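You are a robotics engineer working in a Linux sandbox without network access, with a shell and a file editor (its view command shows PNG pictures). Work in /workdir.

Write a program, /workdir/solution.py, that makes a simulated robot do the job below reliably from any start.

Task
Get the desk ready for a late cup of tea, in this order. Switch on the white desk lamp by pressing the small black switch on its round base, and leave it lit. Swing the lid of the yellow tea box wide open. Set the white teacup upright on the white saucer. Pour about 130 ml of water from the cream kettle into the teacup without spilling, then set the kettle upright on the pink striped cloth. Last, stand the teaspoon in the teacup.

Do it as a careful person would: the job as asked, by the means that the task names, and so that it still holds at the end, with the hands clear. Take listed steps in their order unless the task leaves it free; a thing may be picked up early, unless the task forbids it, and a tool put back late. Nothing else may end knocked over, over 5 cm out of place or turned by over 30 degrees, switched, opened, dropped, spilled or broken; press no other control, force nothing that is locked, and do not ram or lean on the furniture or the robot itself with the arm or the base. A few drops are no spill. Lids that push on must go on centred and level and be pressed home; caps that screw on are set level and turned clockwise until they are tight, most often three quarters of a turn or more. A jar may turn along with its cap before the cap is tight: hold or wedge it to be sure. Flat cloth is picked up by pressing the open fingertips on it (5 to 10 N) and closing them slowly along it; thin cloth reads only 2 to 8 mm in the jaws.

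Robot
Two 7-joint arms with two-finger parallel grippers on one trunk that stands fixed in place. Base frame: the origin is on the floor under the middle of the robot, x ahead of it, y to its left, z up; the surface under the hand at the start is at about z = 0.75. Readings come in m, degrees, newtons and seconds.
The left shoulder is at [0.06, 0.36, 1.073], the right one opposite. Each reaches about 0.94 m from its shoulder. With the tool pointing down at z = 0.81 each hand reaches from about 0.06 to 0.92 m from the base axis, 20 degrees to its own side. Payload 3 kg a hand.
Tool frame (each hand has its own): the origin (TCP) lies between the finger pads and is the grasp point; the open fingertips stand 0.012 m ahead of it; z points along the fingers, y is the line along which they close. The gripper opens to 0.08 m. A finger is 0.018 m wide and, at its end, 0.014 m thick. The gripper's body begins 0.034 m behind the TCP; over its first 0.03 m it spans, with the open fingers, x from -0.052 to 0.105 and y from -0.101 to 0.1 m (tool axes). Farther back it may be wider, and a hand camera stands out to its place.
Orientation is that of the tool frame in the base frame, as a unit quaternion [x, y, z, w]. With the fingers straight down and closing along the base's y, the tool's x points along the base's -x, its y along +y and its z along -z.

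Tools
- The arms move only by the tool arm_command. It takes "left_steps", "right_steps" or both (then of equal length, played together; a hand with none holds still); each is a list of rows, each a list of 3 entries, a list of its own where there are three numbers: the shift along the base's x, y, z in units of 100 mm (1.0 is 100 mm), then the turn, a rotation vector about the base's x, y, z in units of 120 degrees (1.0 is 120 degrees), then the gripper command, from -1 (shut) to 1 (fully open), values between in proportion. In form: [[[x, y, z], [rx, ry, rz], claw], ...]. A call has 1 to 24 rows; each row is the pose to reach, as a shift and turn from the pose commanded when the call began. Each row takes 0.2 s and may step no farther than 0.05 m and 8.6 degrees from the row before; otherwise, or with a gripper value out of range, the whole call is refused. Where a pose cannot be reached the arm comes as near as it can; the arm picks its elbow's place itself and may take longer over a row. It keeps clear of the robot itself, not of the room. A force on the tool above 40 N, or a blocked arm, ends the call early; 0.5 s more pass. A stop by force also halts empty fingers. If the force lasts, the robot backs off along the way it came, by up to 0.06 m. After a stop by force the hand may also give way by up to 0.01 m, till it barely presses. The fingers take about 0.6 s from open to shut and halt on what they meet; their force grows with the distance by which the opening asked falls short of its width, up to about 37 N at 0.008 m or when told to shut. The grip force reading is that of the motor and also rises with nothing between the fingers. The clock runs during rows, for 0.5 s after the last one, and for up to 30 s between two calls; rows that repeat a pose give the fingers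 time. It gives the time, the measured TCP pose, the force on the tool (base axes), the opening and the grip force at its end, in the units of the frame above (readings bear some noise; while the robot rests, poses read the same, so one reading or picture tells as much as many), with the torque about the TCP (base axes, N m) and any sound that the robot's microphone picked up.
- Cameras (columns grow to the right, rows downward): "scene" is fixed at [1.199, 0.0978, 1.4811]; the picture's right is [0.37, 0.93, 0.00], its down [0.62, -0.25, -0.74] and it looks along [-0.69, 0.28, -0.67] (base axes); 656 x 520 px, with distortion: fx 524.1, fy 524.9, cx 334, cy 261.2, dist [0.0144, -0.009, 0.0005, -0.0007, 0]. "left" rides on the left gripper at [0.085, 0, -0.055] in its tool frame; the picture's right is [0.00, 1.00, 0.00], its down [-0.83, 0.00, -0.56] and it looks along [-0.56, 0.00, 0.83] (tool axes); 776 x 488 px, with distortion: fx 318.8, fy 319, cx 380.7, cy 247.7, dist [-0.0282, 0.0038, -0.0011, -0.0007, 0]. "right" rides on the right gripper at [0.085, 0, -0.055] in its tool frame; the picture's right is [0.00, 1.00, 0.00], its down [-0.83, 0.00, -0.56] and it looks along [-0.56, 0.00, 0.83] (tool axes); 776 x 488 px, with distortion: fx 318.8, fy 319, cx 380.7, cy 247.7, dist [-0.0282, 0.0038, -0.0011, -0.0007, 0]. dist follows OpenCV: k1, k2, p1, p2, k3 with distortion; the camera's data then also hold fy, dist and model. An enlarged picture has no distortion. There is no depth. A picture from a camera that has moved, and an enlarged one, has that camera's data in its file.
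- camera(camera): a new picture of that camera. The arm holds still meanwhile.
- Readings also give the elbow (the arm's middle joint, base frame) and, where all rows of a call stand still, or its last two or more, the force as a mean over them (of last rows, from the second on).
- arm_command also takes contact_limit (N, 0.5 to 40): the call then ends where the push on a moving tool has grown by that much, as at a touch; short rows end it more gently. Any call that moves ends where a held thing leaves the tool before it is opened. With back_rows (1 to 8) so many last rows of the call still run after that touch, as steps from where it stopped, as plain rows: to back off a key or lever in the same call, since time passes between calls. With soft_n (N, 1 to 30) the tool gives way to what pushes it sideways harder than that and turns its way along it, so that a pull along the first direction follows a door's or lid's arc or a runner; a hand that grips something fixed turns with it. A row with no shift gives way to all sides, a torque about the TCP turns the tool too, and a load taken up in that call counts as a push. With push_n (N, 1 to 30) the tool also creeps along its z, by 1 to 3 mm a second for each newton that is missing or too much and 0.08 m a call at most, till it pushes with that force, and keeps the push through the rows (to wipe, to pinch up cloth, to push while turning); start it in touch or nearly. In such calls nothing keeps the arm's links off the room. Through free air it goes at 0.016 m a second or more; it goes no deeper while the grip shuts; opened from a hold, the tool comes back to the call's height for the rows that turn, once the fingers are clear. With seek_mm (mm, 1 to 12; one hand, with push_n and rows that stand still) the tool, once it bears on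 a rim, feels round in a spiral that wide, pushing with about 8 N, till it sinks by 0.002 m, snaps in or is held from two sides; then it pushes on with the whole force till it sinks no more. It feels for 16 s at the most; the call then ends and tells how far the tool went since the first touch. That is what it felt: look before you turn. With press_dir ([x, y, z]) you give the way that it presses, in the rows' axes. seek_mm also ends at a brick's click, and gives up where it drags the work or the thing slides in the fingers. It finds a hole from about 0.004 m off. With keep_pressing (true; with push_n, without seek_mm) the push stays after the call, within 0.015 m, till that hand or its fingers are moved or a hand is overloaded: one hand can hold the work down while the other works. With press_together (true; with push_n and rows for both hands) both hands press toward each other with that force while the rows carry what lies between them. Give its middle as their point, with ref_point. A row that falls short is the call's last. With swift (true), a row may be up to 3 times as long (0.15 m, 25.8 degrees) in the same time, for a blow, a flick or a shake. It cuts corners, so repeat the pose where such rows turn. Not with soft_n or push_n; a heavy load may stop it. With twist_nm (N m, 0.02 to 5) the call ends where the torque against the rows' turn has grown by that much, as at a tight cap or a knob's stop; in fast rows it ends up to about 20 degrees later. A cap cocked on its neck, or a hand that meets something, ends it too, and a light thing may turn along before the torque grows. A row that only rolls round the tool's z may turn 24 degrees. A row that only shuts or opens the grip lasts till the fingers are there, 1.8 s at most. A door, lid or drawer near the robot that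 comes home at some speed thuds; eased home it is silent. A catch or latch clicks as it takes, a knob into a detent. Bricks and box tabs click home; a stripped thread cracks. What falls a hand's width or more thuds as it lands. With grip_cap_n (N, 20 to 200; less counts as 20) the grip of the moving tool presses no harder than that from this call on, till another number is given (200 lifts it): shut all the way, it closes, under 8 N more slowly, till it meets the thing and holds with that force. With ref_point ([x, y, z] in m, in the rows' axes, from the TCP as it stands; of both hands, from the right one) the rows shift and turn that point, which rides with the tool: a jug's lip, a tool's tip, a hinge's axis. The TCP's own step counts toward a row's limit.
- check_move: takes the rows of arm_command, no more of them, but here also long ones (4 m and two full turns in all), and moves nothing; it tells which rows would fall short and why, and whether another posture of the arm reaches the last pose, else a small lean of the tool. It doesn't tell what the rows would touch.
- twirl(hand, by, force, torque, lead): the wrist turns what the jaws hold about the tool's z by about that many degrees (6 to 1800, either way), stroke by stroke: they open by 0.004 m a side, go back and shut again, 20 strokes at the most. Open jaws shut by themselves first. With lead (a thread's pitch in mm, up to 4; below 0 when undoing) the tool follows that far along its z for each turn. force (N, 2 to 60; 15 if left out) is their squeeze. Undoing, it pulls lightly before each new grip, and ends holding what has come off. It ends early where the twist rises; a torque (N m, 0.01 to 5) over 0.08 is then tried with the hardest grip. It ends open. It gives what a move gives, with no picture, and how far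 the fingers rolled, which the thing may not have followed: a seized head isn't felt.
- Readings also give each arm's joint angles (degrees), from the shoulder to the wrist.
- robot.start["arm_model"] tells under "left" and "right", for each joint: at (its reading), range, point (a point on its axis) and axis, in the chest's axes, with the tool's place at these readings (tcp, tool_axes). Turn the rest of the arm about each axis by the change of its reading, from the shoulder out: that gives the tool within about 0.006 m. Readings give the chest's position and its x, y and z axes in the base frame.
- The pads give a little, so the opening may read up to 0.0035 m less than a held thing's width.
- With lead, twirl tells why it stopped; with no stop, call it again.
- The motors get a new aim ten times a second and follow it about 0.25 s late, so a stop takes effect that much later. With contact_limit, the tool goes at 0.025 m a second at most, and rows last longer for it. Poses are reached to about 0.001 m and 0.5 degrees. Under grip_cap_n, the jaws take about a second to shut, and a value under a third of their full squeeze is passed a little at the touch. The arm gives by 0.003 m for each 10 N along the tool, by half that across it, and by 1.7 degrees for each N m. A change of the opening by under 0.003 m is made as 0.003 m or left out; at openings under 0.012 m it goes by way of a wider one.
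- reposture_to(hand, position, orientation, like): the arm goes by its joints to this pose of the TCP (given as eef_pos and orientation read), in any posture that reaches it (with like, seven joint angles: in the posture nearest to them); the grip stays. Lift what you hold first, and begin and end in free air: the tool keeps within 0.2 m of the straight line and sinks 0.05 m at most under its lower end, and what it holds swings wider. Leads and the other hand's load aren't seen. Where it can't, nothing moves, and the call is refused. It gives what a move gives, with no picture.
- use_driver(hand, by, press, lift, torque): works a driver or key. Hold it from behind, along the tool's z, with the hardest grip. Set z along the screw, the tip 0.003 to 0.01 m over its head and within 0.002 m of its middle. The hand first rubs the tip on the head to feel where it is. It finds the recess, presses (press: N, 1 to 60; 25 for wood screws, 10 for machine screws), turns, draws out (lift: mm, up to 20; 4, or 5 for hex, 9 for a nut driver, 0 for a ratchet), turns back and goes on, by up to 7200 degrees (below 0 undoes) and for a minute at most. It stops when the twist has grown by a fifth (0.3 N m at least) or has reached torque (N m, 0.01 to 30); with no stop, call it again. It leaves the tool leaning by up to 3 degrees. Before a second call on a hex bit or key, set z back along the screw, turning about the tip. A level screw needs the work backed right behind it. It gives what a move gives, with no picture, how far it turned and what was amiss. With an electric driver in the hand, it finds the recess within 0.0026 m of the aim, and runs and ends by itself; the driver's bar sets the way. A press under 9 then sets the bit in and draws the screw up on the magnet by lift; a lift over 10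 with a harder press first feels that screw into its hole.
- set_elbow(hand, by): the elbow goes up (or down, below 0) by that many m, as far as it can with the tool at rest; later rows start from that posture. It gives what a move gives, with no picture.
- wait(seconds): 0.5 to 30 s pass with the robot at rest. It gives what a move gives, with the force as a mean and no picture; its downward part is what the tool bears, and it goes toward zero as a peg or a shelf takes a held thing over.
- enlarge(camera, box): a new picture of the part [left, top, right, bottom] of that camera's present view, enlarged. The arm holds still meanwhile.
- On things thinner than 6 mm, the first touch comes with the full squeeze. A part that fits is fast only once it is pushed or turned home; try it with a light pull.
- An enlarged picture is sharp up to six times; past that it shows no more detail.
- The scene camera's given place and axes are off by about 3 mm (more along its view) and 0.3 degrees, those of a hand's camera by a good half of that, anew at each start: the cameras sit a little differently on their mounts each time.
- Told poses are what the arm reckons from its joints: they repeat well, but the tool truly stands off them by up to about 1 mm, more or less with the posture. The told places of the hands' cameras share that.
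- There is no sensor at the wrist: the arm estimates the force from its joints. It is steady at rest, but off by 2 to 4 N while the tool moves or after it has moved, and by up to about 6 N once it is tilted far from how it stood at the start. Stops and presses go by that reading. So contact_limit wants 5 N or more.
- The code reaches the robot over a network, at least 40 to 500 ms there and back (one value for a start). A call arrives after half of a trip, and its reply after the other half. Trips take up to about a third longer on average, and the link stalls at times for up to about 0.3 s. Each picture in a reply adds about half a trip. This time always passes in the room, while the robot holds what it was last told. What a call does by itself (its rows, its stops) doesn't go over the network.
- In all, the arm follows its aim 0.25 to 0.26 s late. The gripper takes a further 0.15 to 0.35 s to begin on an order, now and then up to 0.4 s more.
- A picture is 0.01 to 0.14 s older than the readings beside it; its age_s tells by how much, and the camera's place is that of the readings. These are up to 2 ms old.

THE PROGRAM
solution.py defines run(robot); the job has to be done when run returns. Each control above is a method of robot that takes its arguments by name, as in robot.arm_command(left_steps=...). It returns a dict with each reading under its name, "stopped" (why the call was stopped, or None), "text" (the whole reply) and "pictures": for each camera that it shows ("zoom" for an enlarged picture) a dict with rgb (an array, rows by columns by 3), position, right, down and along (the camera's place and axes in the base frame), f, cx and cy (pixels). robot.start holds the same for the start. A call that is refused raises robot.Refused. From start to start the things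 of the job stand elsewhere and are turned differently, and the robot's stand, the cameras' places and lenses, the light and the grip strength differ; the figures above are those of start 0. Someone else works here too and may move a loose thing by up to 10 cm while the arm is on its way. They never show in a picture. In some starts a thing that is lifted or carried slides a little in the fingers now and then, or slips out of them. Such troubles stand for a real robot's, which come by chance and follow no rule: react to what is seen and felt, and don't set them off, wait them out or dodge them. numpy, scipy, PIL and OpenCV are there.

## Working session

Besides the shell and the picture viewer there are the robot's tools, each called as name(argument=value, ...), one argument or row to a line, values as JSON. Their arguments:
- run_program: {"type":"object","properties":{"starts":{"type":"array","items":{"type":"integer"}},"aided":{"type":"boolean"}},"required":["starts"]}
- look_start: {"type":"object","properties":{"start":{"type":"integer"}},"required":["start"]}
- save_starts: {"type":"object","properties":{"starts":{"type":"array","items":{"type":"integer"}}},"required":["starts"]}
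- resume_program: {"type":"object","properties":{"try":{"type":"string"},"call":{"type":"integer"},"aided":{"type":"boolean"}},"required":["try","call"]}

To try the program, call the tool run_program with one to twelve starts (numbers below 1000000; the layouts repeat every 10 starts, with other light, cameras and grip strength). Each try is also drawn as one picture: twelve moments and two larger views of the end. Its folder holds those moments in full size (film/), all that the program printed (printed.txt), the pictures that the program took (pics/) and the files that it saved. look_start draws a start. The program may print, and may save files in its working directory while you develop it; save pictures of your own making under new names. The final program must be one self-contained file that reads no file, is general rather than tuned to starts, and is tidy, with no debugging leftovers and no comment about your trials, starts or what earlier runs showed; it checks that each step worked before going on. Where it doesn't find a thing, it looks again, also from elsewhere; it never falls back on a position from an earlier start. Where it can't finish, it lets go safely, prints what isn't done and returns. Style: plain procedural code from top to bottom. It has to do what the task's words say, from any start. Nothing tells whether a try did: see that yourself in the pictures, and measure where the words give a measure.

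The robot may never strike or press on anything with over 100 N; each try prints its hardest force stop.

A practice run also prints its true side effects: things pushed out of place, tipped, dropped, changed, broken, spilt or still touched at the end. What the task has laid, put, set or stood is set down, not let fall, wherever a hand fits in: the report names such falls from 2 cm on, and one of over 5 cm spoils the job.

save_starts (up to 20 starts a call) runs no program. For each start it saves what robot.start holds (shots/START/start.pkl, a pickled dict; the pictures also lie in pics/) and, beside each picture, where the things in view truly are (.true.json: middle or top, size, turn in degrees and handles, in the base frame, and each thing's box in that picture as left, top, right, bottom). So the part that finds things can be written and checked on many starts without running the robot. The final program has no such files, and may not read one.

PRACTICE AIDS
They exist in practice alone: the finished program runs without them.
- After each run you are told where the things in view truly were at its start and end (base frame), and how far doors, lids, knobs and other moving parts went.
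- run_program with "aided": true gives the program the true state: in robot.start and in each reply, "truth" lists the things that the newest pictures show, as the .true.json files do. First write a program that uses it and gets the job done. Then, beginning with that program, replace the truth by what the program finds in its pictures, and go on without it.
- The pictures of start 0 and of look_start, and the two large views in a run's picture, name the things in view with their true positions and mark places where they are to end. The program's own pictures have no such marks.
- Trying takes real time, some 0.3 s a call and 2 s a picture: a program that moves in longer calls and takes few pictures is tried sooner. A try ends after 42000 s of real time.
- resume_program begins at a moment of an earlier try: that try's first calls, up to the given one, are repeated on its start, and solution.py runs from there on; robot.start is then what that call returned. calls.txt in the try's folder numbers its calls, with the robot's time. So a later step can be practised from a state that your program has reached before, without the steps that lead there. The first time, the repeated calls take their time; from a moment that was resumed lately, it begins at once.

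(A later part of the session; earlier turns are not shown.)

View /workdir/view/a.png

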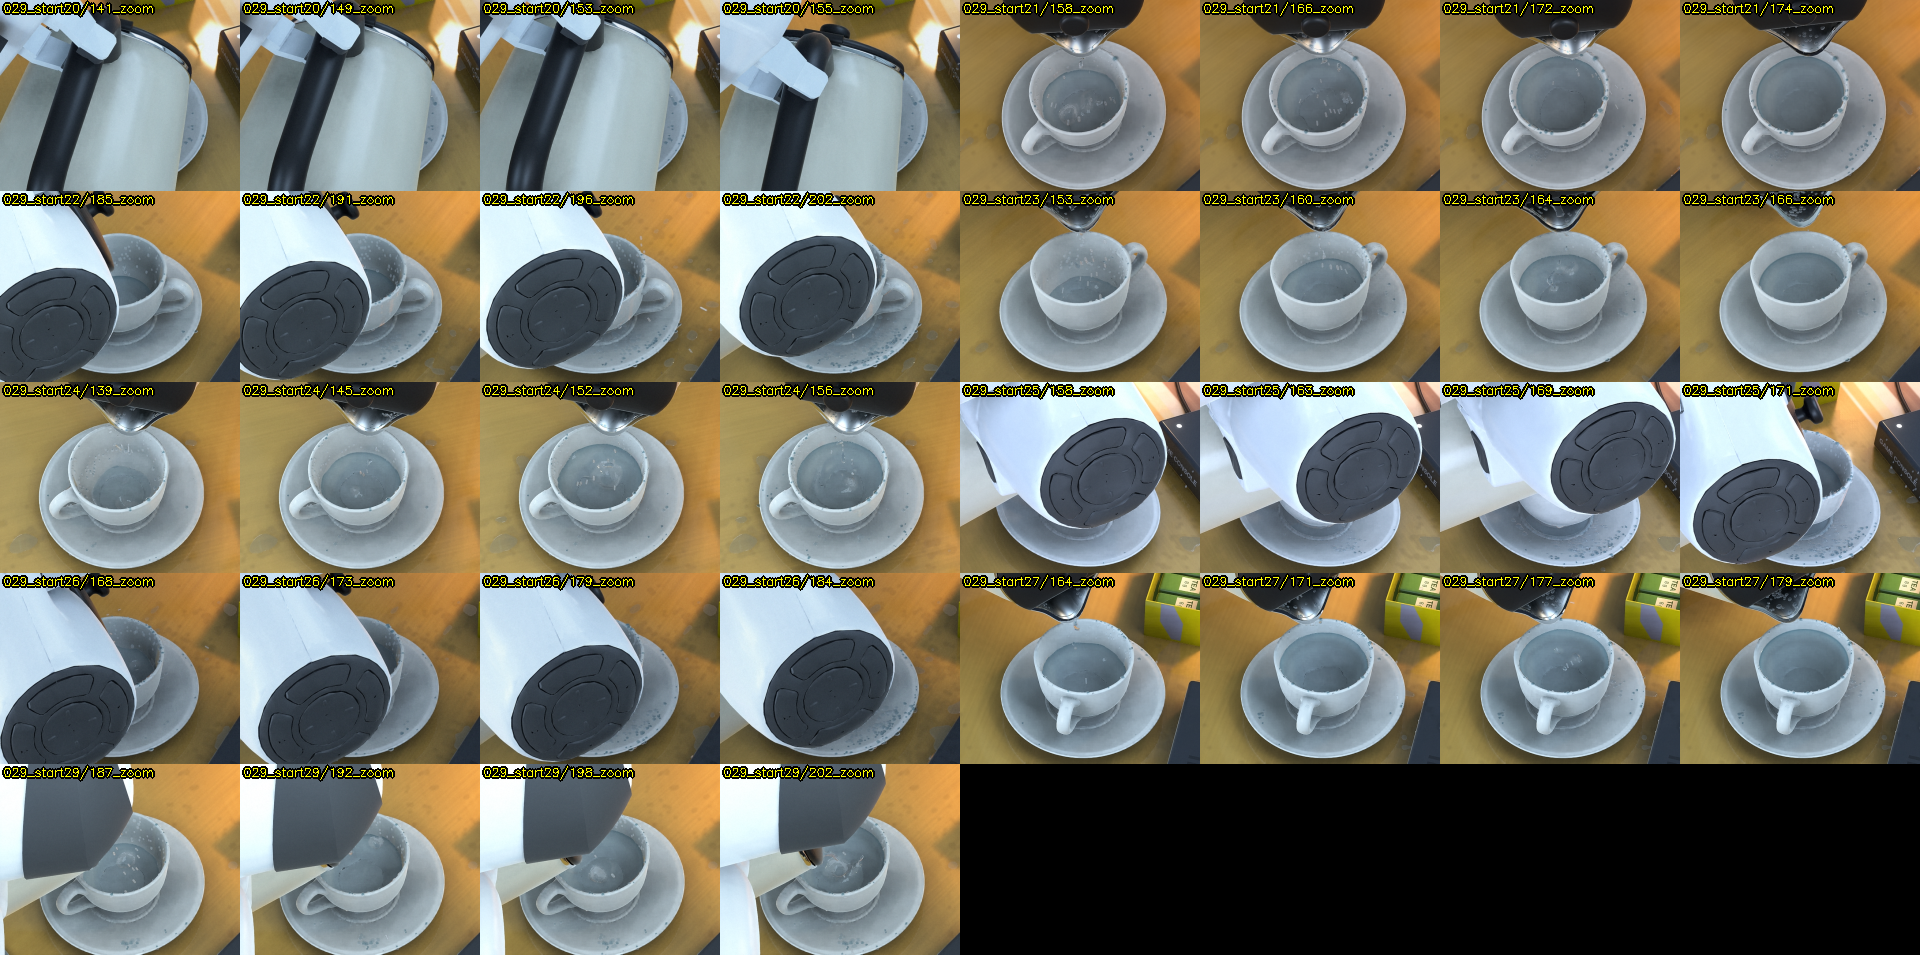

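```bash
cd /workdir && wc -l dev/src/*.py dev/*.py
```

```text
  114 dev/src/a_core.py
  404 dev/src/b_arm.py
   69 dev/src/c_things.py
  221 dev/src/m_hands.py
  140 dev/src/n_steps.py
  163 dev/src/o_kettle.py
   44 dev/src/p_pour.py
   85 dev/src/q_spoon.py
   16 dev/e20.py
   22 dev/grid.py
   74 dev/k0.py
   13 dev/kin0.py
   56 dev/lib0.py
   17 dev/mont.py
   32 dev/off.py
   16 dev/ovl.py
   26 dev/plans.py
   50 dev/stub.py
   17 dev/t1.py
   10 dev/tab.py
   43 dev/truth.py
 1632 total
```

```bash
cd /workdir && cat dev/src/a_core.py dev/src/b_arm.py
```

```text
"""Get the desk ready for tea: lamp, tea box, cup, pour, kettle, spoon."""
from itertools import product

import cv2
import numpy as np
from scipy.optimize import least_squares
from scipy.spatial.transform import Rotation

HANDS = ("left", "right")
UP = np.array([0.0, 0.0, 1.0])
DESK = 0.75

# What the program knows as it runs: the robot, its last readings, the things found.
state = {}


class Failed(Exception):
    """An attempt at a step did not work."""


# ---------------------------------------------------------------- geometry

def unit(v):
    v = np.asarray(v, float)
    return v / np.linalg.norm(v, axis=-1, keepdims=True)


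def heading(angle):
    return np.array([np.cos(angle), np.sin(angle), 0.0])


def bearing(v):
    return float(np.arctan2(v[1], v[0]))


def wrap(angle):
    return (angle + np.pi) % (2 * np.pi) - np.pi


def spin(axis, angle):
    return Rotation.from_rotvec(unit(axis) * angle).as_matrix()


def turn_between(first, second):
    return Rotation.from_matrix(second @ np.swapaxes(first, -1, -2)).as_rotvec()


def tool_axes(fingers, closing):
    """The tool's orientation with its z along fingers and its y nearest to closing."""
    z = unit(fingers)
    y = unit(closing - z * (closing @ z))
    return np.column_stack([np.cross(y, z), y, z])


def between(first, second, step=0.02, angle=np.radians(5)):
    """Poses on the straight way from the first pose to the second, the first left out."""
    shift, turn = second[0] - first[0], turn_between(first[1], second[1])
    count = max(1, int(np.ceil(max(np.linalg.norm(shift) / step, np.linalg.norm(turn) / angle))))
    parts = np.arange(1, count + 1) / count
    turns = Rotation.from_rotvec(parts[:, None] * turn).as_matrix()
    return [(first[0] + shift * part, rot @ first[1]) for part, rot in zip(parts, turns)]


def through(poses, step=0.02, angle=np.radians(5)):
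    return [pose for a, b in zip(poses, poses[1:]) for pose in between(a, b, step, angle)]


def ring(radius, height, count, centre=(0.0, 0.0)):
    angles = np.arange(count) * 2 * np.pi / count
    return np.column_stack([centre[0] + radius * np.cos(angles), centre[1] + radius * np.sin(angles),
                            np.full(count, height)])


# A pose is a place and a matrix of axes.
UNMOVED = np.zeros(3), np.eye(3)


def standing(place, yaw, height=0.0):
    return np.array([place[0], place[1], DESK + height]), spin(UP, yaw)


def yaw_of(pose):
    """Where the pose's x points, seen from above, however far it is tipped about its y."""
    return bearing(np.cross(pose[1][:, 1], UP))


def placed(points, pose):
    return np.asarray(points, float) @ pose[1].T + pose[0]


def joined(outer, inner):
    return placed(inner[0], outer), outer[1] @ inner[1]


def inverse(pose):
    return -pose[1].T @ pose[0], pose[1].T


def raised(pose, height):
    return pose[0] + height * UP, pose[1]


def backed(pose, distance):
    return pose[0] - distance * pose[1][:, 2], pose[1]


def tipped(point, place, yaw, tilt):
    """The pose of a thing that has this point of its own at place, and its x end up by tilt."""
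    axes = spin(UP, yaw) @ spin([0, 1, 0], -tilt)
    return place - axes @ point, axes


def near(first, second, distance, angle):
    return np.linalg.norm(first[0] - second[0]) < distance and np.linalg.norm(turn_between(first[1], second[1])) < angle

# ---------------------------------------------------------------- the arms' kinematics and bulk

# Balls that wrap the right arm with all joints at zero: link, place from the shoulder, radius.
# The left arm is its mirror image.
SHOULDER_BALLS = [
    [0, -0.03, 0, -0.28, 0.115], [0, 0, 0, -0.2, 0.07], [1, 0, 0, -0.12, 0.065], [1, 0, -0.07, 0, 0.065],
    [1, 0, -0.03, -0.03, 0.065], [2, 0, 0.07, 0, 0.065], [2, 0, 0.03, 0.05, 0.062], [2, 0, 0, 0.12, 0.062],
    [2, 0, 0, 0.18, 0.062]]
ELBOW_BALLS = [
    [3, 0, 0, 0.24, 0.062], [3, 0.04, 0.03, 0.28, 0.062], [3, 0.0825, 0.06, 0.316, 0.06], [3, 0.0825, 0.02, 0.316, 0.06],
    [4, 0.0825, -0.02, 0.316, 0.06], [4, 0.0825, -0.06, 0.316, 0.06], [4, 0.04, -0.03, 0.35, 0.062], [4, 0, 0, 0.4, 0.062],
    [5, 0, 0, 0.46, 0.062], [5, 0, 0.03, 0.51, 0.055], [5, 0, 0.07, 0.56, 0.04]]
WRIST_BALLS = [
    [5, 0, 0.09, 0.61, 0.036], [5, 0, 0.09, 0.655, 0.04], [5, 0, 0.075, 0.7, 0.058], [5, 0, 0.03, 0.7, 0.055],
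    [6, 0, -0.005, 0.7, 0.055], [6, -0.045, 0, 0.69, 0.05], [6, -0.088, 0, 0.66, 0.053],
    [6, -0.088, 0, 0.71, 0.052], [7, -0.088, 0, 0.765, 0.052]]
ARM_BALLS = np.array(SHOULDER_BALLS + ELBOW_BALLS + WRIST_BALLS)
# Balls that wrap a hand, in the tool frame.
HAND_BALLS = np.array(
    [[0, y, -0.072, 0.034] for y in np.linspace(-0.075, 0.075, 6)]
    + [[0, y, -0.047, 0.017] for y in np.linspace(-0.087, 0.087, 8)]
    + [[0, y, -0.128, 0.037] for y in (-0.062, 0.062)]
    + [[-0.038, y, z, 0.019] for y in (-0.009, 0.009) for z in (-0.052, -0.075)]
    + [[0.092, 0, -0.064, 0.025], [0.055, 0, -0.08, 0.016]])
JOINT_MARGIN = np.radians(7)


def learn_arms(start):
    """Put each arm's model into the base frame with all its joints at zero."""
    chest, axes = np.array(start["chest position"]), np.array(start["chest axes"]).T
    for hand in HANDS:
        model = start["arm_model"][hand]
        rot, shift, points, lines = axes, chest, [], []
        for point, axis, at in zip(np.array(model["point"]), unit(model["axis"]), model["at"]):
            points.append(rot @ point + shift)
            lines.append(rot @ axis)
            back = spin(axis, -np.radians(at))
            rot, shift = rot @ back, shift + rot @ (point - back @ point)
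        left, _, right = np.linalg.svd(rot @ np.array(model["tool_axes"]).T)
        cross = np.array([np.cross(np.eye(3), line) for line in lines])
        state[hand] = {"points": np.array(points), "axes": np.array(lines), "cross": cross,
                       "tcp": rot @ model["tcp"] + shift, "tool": left @ right,
                       "limits": np.radians(model["range"]).T, "opening": 0.08, "holds": None, "load": np.zeros((0, 4))}


def link_frames(hand, joints):
    """For postures (n, 7): how each link is turned (n, 8, 3, 3) and shifted (n, 8, 3)."""
    arm = state[hand]
    sin, cos = np.sin(joints)[..., None, None], np.cos(joints)[..., None, None]
    own = np.eye(3) + sin * arm["cross"] + (1 - cos) * (arm["cross"] @ arm["cross"])
    offset = arm["points"] - (own @ arm["points"][..., None])[..., 0]
    rots, shifts = np.empty((len(joints), 8, 3, 3)), np.zeros((len(joints), 8, 3))
    rots[:, 0] = np.eye(3)
    for i in range(7):
        rots[:, i + 1] = rots[:, i] @ own[:, i]
        shifts[:, i + 1] = shifts[:, i] + (rots[:, i] @ offset[:, i, :, None])[..., 0]
    return rots, shifts


def tool_pose(hand, joints):
    rots, shifts = link_frames(hand, joints[None])
    return rots[0, 7] @ state[hand]["tcp"] + shifts[0, 7], rots[0, 7] @ state[hand]["tool"]


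def step_towards(hand, joints, places, axes, most=0.35):
    """One least-norm step of each posture towards its pose; also gives how far off it was."""
    arm = state[hand]
    rots, shifts = link_frames(hand, joints)
    tcp, tool = rots[:, 7] @ arm["tcp"] + shifts[:, 7], rots[:, 7] @ arm["tool"]
    lines = (rots[:, :7] @ arm["axes"][..., None])[..., 0]
    points = (rots[:, :7] @ arm["points"][..., None])[..., 0] + shifts[:, :7]
    effect = np.concatenate([np.cross(lines, tcp[:, None] - points), 0.3 * lines], axis=2)
    error = np.concatenate([places - tcp, 0.3 * turn_between(tool, axes)], axis=1)
    normal = np.swapaxes(effect, 1, 2) @ effect + 1e-4 * np.eye(6)
    step = (effect @ np.linalg.solve(normal, error[..., None]))[..., 0]
    step /= np.maximum(1, np.abs(step).max(axis=1, keepdims=True) / most)
    return joints + step, np.linalg.norm(error, axis=1)


def limit_room(hand, joints):
    low, high = state[hand]["limits"]
    return np.minimum(joints - low, high - joints).min(axis=-1)


def postures(hand, poses, seeds=40):
    """Postures that reach these poses, and for each the number of its pose."""
    low, high = state[hand]["limits"]
    which = np.repeat(np.arange(len(poses)), seeds)
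    places, axes = (np.array([pose[i] for pose in poses])[which] for i in (0, 1))
    joints = state["random"].uniform(0.8 * low + 0.2 * high, 0.2 * low + 0.8 * high, (len(which), 7))
    joints[::seeds] = posture(hand)
    for _ in range(36):
        joints, error = step_towards(hand, joints, places, axes)
        joints = np.clip(joints, low + JOINT_MARGIN, high - JOINT_MARGIN)
    good = error < 5e-4
    return joints[good], which[good]


def follow(hand, joints, ways):
    """The postures (n, m, 7) that the arm takes along n ways of poses, and which ways it can go."""
    places, axes = (np.array([[pose[i] for pose in way] for way in ways]) for i in (0, 1))
    track, able = [joints], np.ones(len(joints), bool)
    for k in range(places.shape[1] - 1):
        shift, turn = places[:, k + 1] - places[:, k], turn_between(axes[:, k], axes[:, k + 1])
        count = int(max(np.linalg.norm(shift, axis=1).max() / 0.025, np.linalg.norm(turn, axis=1).max() / 0.12)) + 1
        for part in np.arange(1, count + 1) / count:
            alive = np.flatnonzero(able)
            if len(alive) == 0:
                break
            aim = (places[alive, k] + part * shift[alive],
                   Rotation.from_rotvec(part * turn[alive]).as_matrix() @ axes[alive, k])
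            reached = joints[alive]
            for _ in range(3):
                reached, error = step_towards(hand, reached, *aim)
            able[alive] = ((error < 1e-3) & (np.abs(reached - joints[alive]).max(axis=1) < 0.4)
                           & (limit_room(hand, reached) > 0.5 * JOINT_MARGIN))
            joints = joints.copy()
            joints[alive] = reached
            track.append(joints)
    return np.stack(track, axis=1), able


def tool_balls(opening):
    fingers = [[0, side * (opening / 2 + out), z, r] for side in (-1, 1)
               for out, z, r in ((0.007, 0.002, 0.011), (0.017, -0.02, 0.013))]
    return np.vstack([HAND_BALLS, fingers])


def arm_balls(hand, joints, opening=None, load=None):
    """Centres (n, m, 3) and radii of the balls round the arm, its hand and what that holds."""
    arm = state[hand]
    own = tool_balls(arm["opening"] if opening is None else opening)
    load = arm["load"] if load is None else load
    own = np.concatenate([np.broadcast_to(part, (len(joints), *part.shape[-2:])) for part in (own, load)], axis=1)
    rots, shifts = link_frames(hand, joints)
    link = ARM_BALLS[:, 0].astype(int)
    at_zero = ARM_BALLS[:, 1:4] * [1, -1 if hand == "left" else 1, 1] + arm["points"][0]
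    centres = (rots[:, link] @ at_zero[..., None])[..., 0] + shifts[:, link]
    on_tool = (own[..., :3] @ arm["tool"].T + arm["tcp"]) @ np.swapaxes(rots[:, 7], 1, 2) + shifts[:, 7, None]
    return np.concatenate([centres, on_tool], axis=1), np.r_[ARM_BALLS[:, 4], own[0, :, 3]]


def cylinder_gap(points, foot, top, radius):
    length = np.linalg.norm(top - foot)
    offset = points - foot
    along = offset @ ((top - foot) / length)
    aside = np.sqrt(np.maximum(np.einsum("...i,...i", offset, offset) - along ** 2, 0)) - radius
    beyond = np.maximum(-along, along - length)
    return np.hypot(np.maximum(aside, 0), np.maximum(beyond, 0)) + np.minimum(np.maximum(aside, beyond), 0)


def ball_gap(first, first_radii, second, second_radii):
    squares = ((first ** 2).sum(-1)[..., None] + (second ** 2).sum(-1)[..., None, :]
               - 2 * first @ np.swapaxes(second, -1, -2))
    return (np.sqrt(np.maximum(squares, 0)) - first_radii[:, None] - second_radii).min(axis=(-1, -2))


def room(hand, joints, touching=(), gone=(), floor=0.04, opening=None, load=None):
    """The least gap, for each posture, between the arm and the things, the desk and the robot.

    Fingers and load may touch the things named in touching, and the hand may come close to them;
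    those in gone are not there. Hand and load keep floor over the desk; with None only the
    hand's body has to stay off it.
    """
    shape = joints.shape[:-1]
    joints = joints.reshape(-1, 7)
    if len(joints) > 600:
        own_loads = load is not None and load.ndim == 3
        return np.concatenate([
            room(hand, joints[i:i + 600], touching, gone, floor, opening, load[i:i + 600] if own_loads else load)
            for i in range(0, len(joints), 600)]).reshape(shape)
    centres, radii = arm_balls(hand, joints, opening, load)
    elbow, wrist, palm, fingers = np.cumsum([len(part) for part in (SHOULDER_BALLS, ELBOW_BALLS, WRIST_BALLS, HAND_BALLS)])
    height = centres[..., 2] - radii - DESK
    theirs, their_radii = arm_balls(other_hand(hand), posture(other_hand(hand))[None])
    gaps = [height[:, elbow:palm].min(axis=1) - 0.03, height[:, palm:fingers].min(axis=1) + 0.005,
            0.95 - (np.abs(centres[..., 1]) + radii).max(axis=1),
            ball_gap(centres[:, wrist:], radii[wrist:], centres[:, :elbow], radii[:elbow]) - 0.015,
            ball_gap(centres[:, palm:], radii[palm:], centres[:, elbow:wrist], radii[elbow:wrist]) + 0.01,
            ball_gap(centres[:, elbow:], radii[elbow:], theirs[:, :elbow], their_radii[:elbow]) - 0.005,
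            ball_gap(centres[:, elbow:], radii[elbow:], theirs[:, elbow:], their_radii[elbow:]) - 0.02]
    if floor is not None:
        gaps.append(height[:, palm:].min(axis=1) - floor + 0.015)
    least, most = centres.min(axis=0) - radii[:, None] - 0.05, centres.max(axis=0) + radii[:, None] + 0.05
    for name, cylinders in obstacles().items():
        for foot, top, radius in () if name in gone else cylinders:
            close = (most > np.minimum(foot, top) - radius) & (least < np.maximum(foot, top) + radius)
            close = np.flatnonzero(close.all(axis=1))
            close = close[(close >= elbow) & ((close < fingers) | (name not in touching))]
            if len(close):
                gap = cylinder_gap(centres[:, close], foot, top, radius) - radii[close]
                gaps.append(np.where((close >= palm) & (name in touching), 3 * gap + 0.012, gap).min(axis=1))
    return np.min(gaps, axis=0).reshape(shape)


def other_hand(hand):
    return HANDS[1 - HANDS.index(hand)]


def joint_line(first, second):
    count = max(2, int(np.ceil(np.abs(second - first).max() / np.radians(2.5))) + 1)
    return np.linspace(first, second, count)


def find_route(hand, goal, margin=0.03):
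    """Postures from the present one to the goal, with clear straight joint moves between them."""
    begin = posture(hand)
    ends = np.array([begin, goal])
    end_room = np.minimum(room(hand, ends) - 0.002, margin)

    def clear(first, second):
        line = joint_line(first, second)
        away = np.abs(line[:, None] - ends).max(axis=2)
        needed = np.minimum(margin, (end_room + 0.06 * away).min(axis=1))
        return bool((room(hand, line) >= needed).all())

    route = [begin, goal] if clear(begin, goal) else None
    low, high = state[hand]["limits"]
    trees = [[(begin, None)], [(goal, None)]]
    for attempt in range(3000):
        if route:
            break
        tree, other_tree = trees[attempt % 2], trees[1 - attempt % 2]
        aim = state["random"].uniform(low + JOINT_MARGIN, high - JOINT_MARGIN)
        if attempt % 4 < 2:
            aim = 0.6 * (begin + state["random"].uniform() * (goal - begin)) + 0.4 * aim
        parent = min(tree, key=lambda node: np.abs(node[0] - aim).sum())
        aim = parent[0] + (aim - parent[0]) * min(1, state["random"].uniform(0.2, 1) / np.abs(aim - parent[0]).max())
        if not clear(parent[0], aim):
            continue
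        tree.append((aim, parent))
        partner = min(other_tree, key=lambda node: np.abs(node[0] - aim).sum())
        if clear(aim, partner[0]):
            route = branch(tree[-1])[::-1] + branch(partner)
            route = route[::-1] if attempt % 2 else route
    if not route:
        return None
    for _ in range(4):
        route = route[:1] + [q for a, b in zip(route, route[1:]) for q in ((a + b) / 2, b)]
        short, i = route[:1], 0
        while i < len(route) - 1:
            i = next((j for j in range(len(route) - 1, i + 1, -1) if clear(route[i], route[j])), i + 1)
            short.append(route[i])
        route = short[::-1]
    return route


def branch(node):
    chain = []
    while node:
        chain.append(node[0])
        node = node[1]
    return chain


# ---------------------------------------------------------------- planning

# A plan is a dict: the hand, its first and its latest posture, its latest pose, its legs by
# name, the ease of its tightest spot (1 is ample, 0 is touching) and its cost.

def worth(plan):
    return plan["ease"] - plan["cost"]


def ease_of(hand, track, gap):
    """How far a run of postures keeps from things, from joint limits and from a stretched arm."""
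    limits = limit_room(hand, track).min(axis=-1) / np.radians(22)
    stretch = (track[..., 3].min(axis=-1) - np.radians(30)) / np.radians(25)
    return np.minimum(np.minimum(limits, stretch), np.minimum(gap / 0.025, 1))


def best_plans(plans, count):
    """The best plans of each hand, leaving out those that are all but the same as a better one."""
    kept = {hand: {} for hand in HANDS}
    for plan in sorted(plans, key=worth, reverse=True):
        if len(kept[plan["hand"]]) < count:
            kept[plan["hand"]].setdefault(tuple(np.round(np.r_[plan["first"], plan["joints"]] / 0.35)), plan)
    return sorted([plan for hand in HANDS for plan in kept[hand].values()], key=worth, reverse=True)


def open_plans(choices, hands=HANDS, count=120, seeds=16, **checks):
    """Plans that begin at one of the choices: dicts with a pose, a cost and what else is to be kept."""
    plans = []
    for hand in hands:
        joints, which = postures(hand, [choice["pose"] for choice in choices], seeds)
        if len(joints) == 0:
            continue
        ease = ease_of(hand, joints[:, None], room(hand, joints, **checks))
        far = 0.015 * np.abs(joints - posture(hand)).sum(axis=1) + 0.15 * np.maximum(0, np.abs(joints[:, 1]) - 1)
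        plans += [dict(choices[i], hand=hand, first=q, joints=q, ease=e, cost=choices[i].get("cost", 0) + c)
                  for q, i, e, c in zip(joints, which, ease, far) if e > 0]
    return best_plans(plans, count)


def plan_from_here(hand, **kept):
    return [dict(kept, hand=hand, first=posture(hand), joints=posture(hand), pose=pose_of(hand), ease=1.0, cost=0.0)]


def extend(plans, leg, options, count=30, **checks):
    """Add a leg to the plans. options(plan) lists dicts with a way of poses, a cost and what is to be kept."""
    longer = []
    for hand in HANDS:
        pairs = [(plan, option) for plan in plans if plan["hand"] == hand for option in options(plan)]
        if not pairs:
            continue
        track, able = follow(hand, np.array([plan["joints"] for plan, _ in pairs]),
                             [[plan["pose"], *option["way"]] for plan, option in pairs])
        if not able.any():
            continue
        pairs, track = [pair for pair, good in zip(pairs, able) if good], track[able]
        settings = dict(checks)
        if callable(settings.get("load")):
            settings["load"] = np.repeat([checks["load"](plan) for plan, _ in pairs], track.shape[1], axis=0)
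        gap = room(hand, track, **settings)
        # A tight spot at the very beginning is not this leg's fault.
        left_behind = np.clip(np.abs(track - track[:, :1]).sum(axis=2) / 0.5, 0, 1)
        gap += np.maximum(0.02 - gap[:, :1], 0) * (1 - left_behind)
        ease = ease_of(hand, track[:, 1:], gap.min(axis=1))
        effort = 0.01 * np.abs(np.diff(track, axis=1)).sum(axis=(1, 2))
        longer += [{**plan, **option, leg: option["way"], "pose": option["way"][-1], "joints": run[-1],
                    "ease": min(plan["ease"], e), "cost": plan["cost"] + option.get("cost", 0) + c}
                   for (plan, option), run, e, c in zip(pairs, track, ease, effort) if e > 0]
    return best_plans(longer, count)


# ---------------------------------------------------------------- moving

def note(reply):
    if "left_eef_pos" in reply:
        state["readings"] = reply
    return reply


def reading(hand, name):
    return np.array(state["readings"][hand + "_" + name], float)


def posture(hand):
    return np.radians(reading(hand, "joint angles"))


def pose_of(hand):
    return reading(hand, "eef_pos"), Rotation.from_quat(reading(hand, "orientation")).as_matrix()


def play(hand, poses, **options):
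    """Take the tool through these poses, one row each. Gives the reason if it was stopped."""
    claw = float(np.clip(state[hand]["opening"] / 0.04 - 1, -1, 1))
    for first in range(0, len(poses), 24):
        place, axes = pose_of(hand)
        rows = [[(10 * (p - place)).tolist(), (np.degrees(turn_between(axes, r)) / 120).tolist(), claw]
                for p, r in poses[first:first + 24]]
        stopped = note(state["robot"].arm_command(**{hand + "_steps": rows}, **options))["stopped"]
        if stopped:
            return stopped
    return None


def glide(hand, *poses, step=0.02, angle=np.radians(5), rest=1, **options):
    """Go straight from pose to pose. Gives the reason if it was stopped."""
    way = through([pose_of(hand), *poses], step, angle)
    return play(hand, way + way[-1:] * rest, **options)


def move(hand, *poses, **options):
    """Like glide, for a way that has to be free."""
    stopped = glide(hand, *poses, **options)
    if stopped or not near(pose_of(hand), poses[-1], 0.012, 0.09):
        raise Failed(f"the {hand} hand did not get where it should ({stopped or 'out of reach'})")


def set_jaws(hand, opening, rows=4, **options):
    state[hand]["opening"] = opening
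    play(hand, [pose_of(hand)] * rows, **options)
    return float(reading(hand, "width"))


def swing(hand, goal, depth=0):
    """One straight joint move, halved where the robot finds it too wide."""
    place, axes = tool_pose(hand, goal)
    try:
        reply = note(state["robot"].reposture_to(hand=hand, position=place.tolist(), like=np.degrees(goal).tolist(),
                                                 orientation=Rotation.from_matrix(axes).as_quat().tolist()))
    except state["robot"].Refused as refusal:
        if depth == 3:
            raise Failed(f"the {hand} arm could not change its posture ({refusal})")
        swing(hand, (posture(hand) + goal) / 2, depth + 1)
        swing(hand, goal, depth + 1)
        return
    if reply["stopped"]:
        raise Failed(f"the {hand} arm was stopped on its way ({reply['stopped']})")


def travel(hand, goal):
    """Take the arm through free air to a posture."""
    route = find_route(hand, goal) or find_route(hand, goal, 0.012)
    if not route:
        raise Failed(f"no free way for the {hand} arm")
    for first, second in zip(route, route[1:]):
        pieces = int(np.ceil(np.abs(second - first).max() / np.radians(70)))
        for joints in np.linspace(first, second, pieces + 1)[1:]:
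            swing(hand, joints)
```

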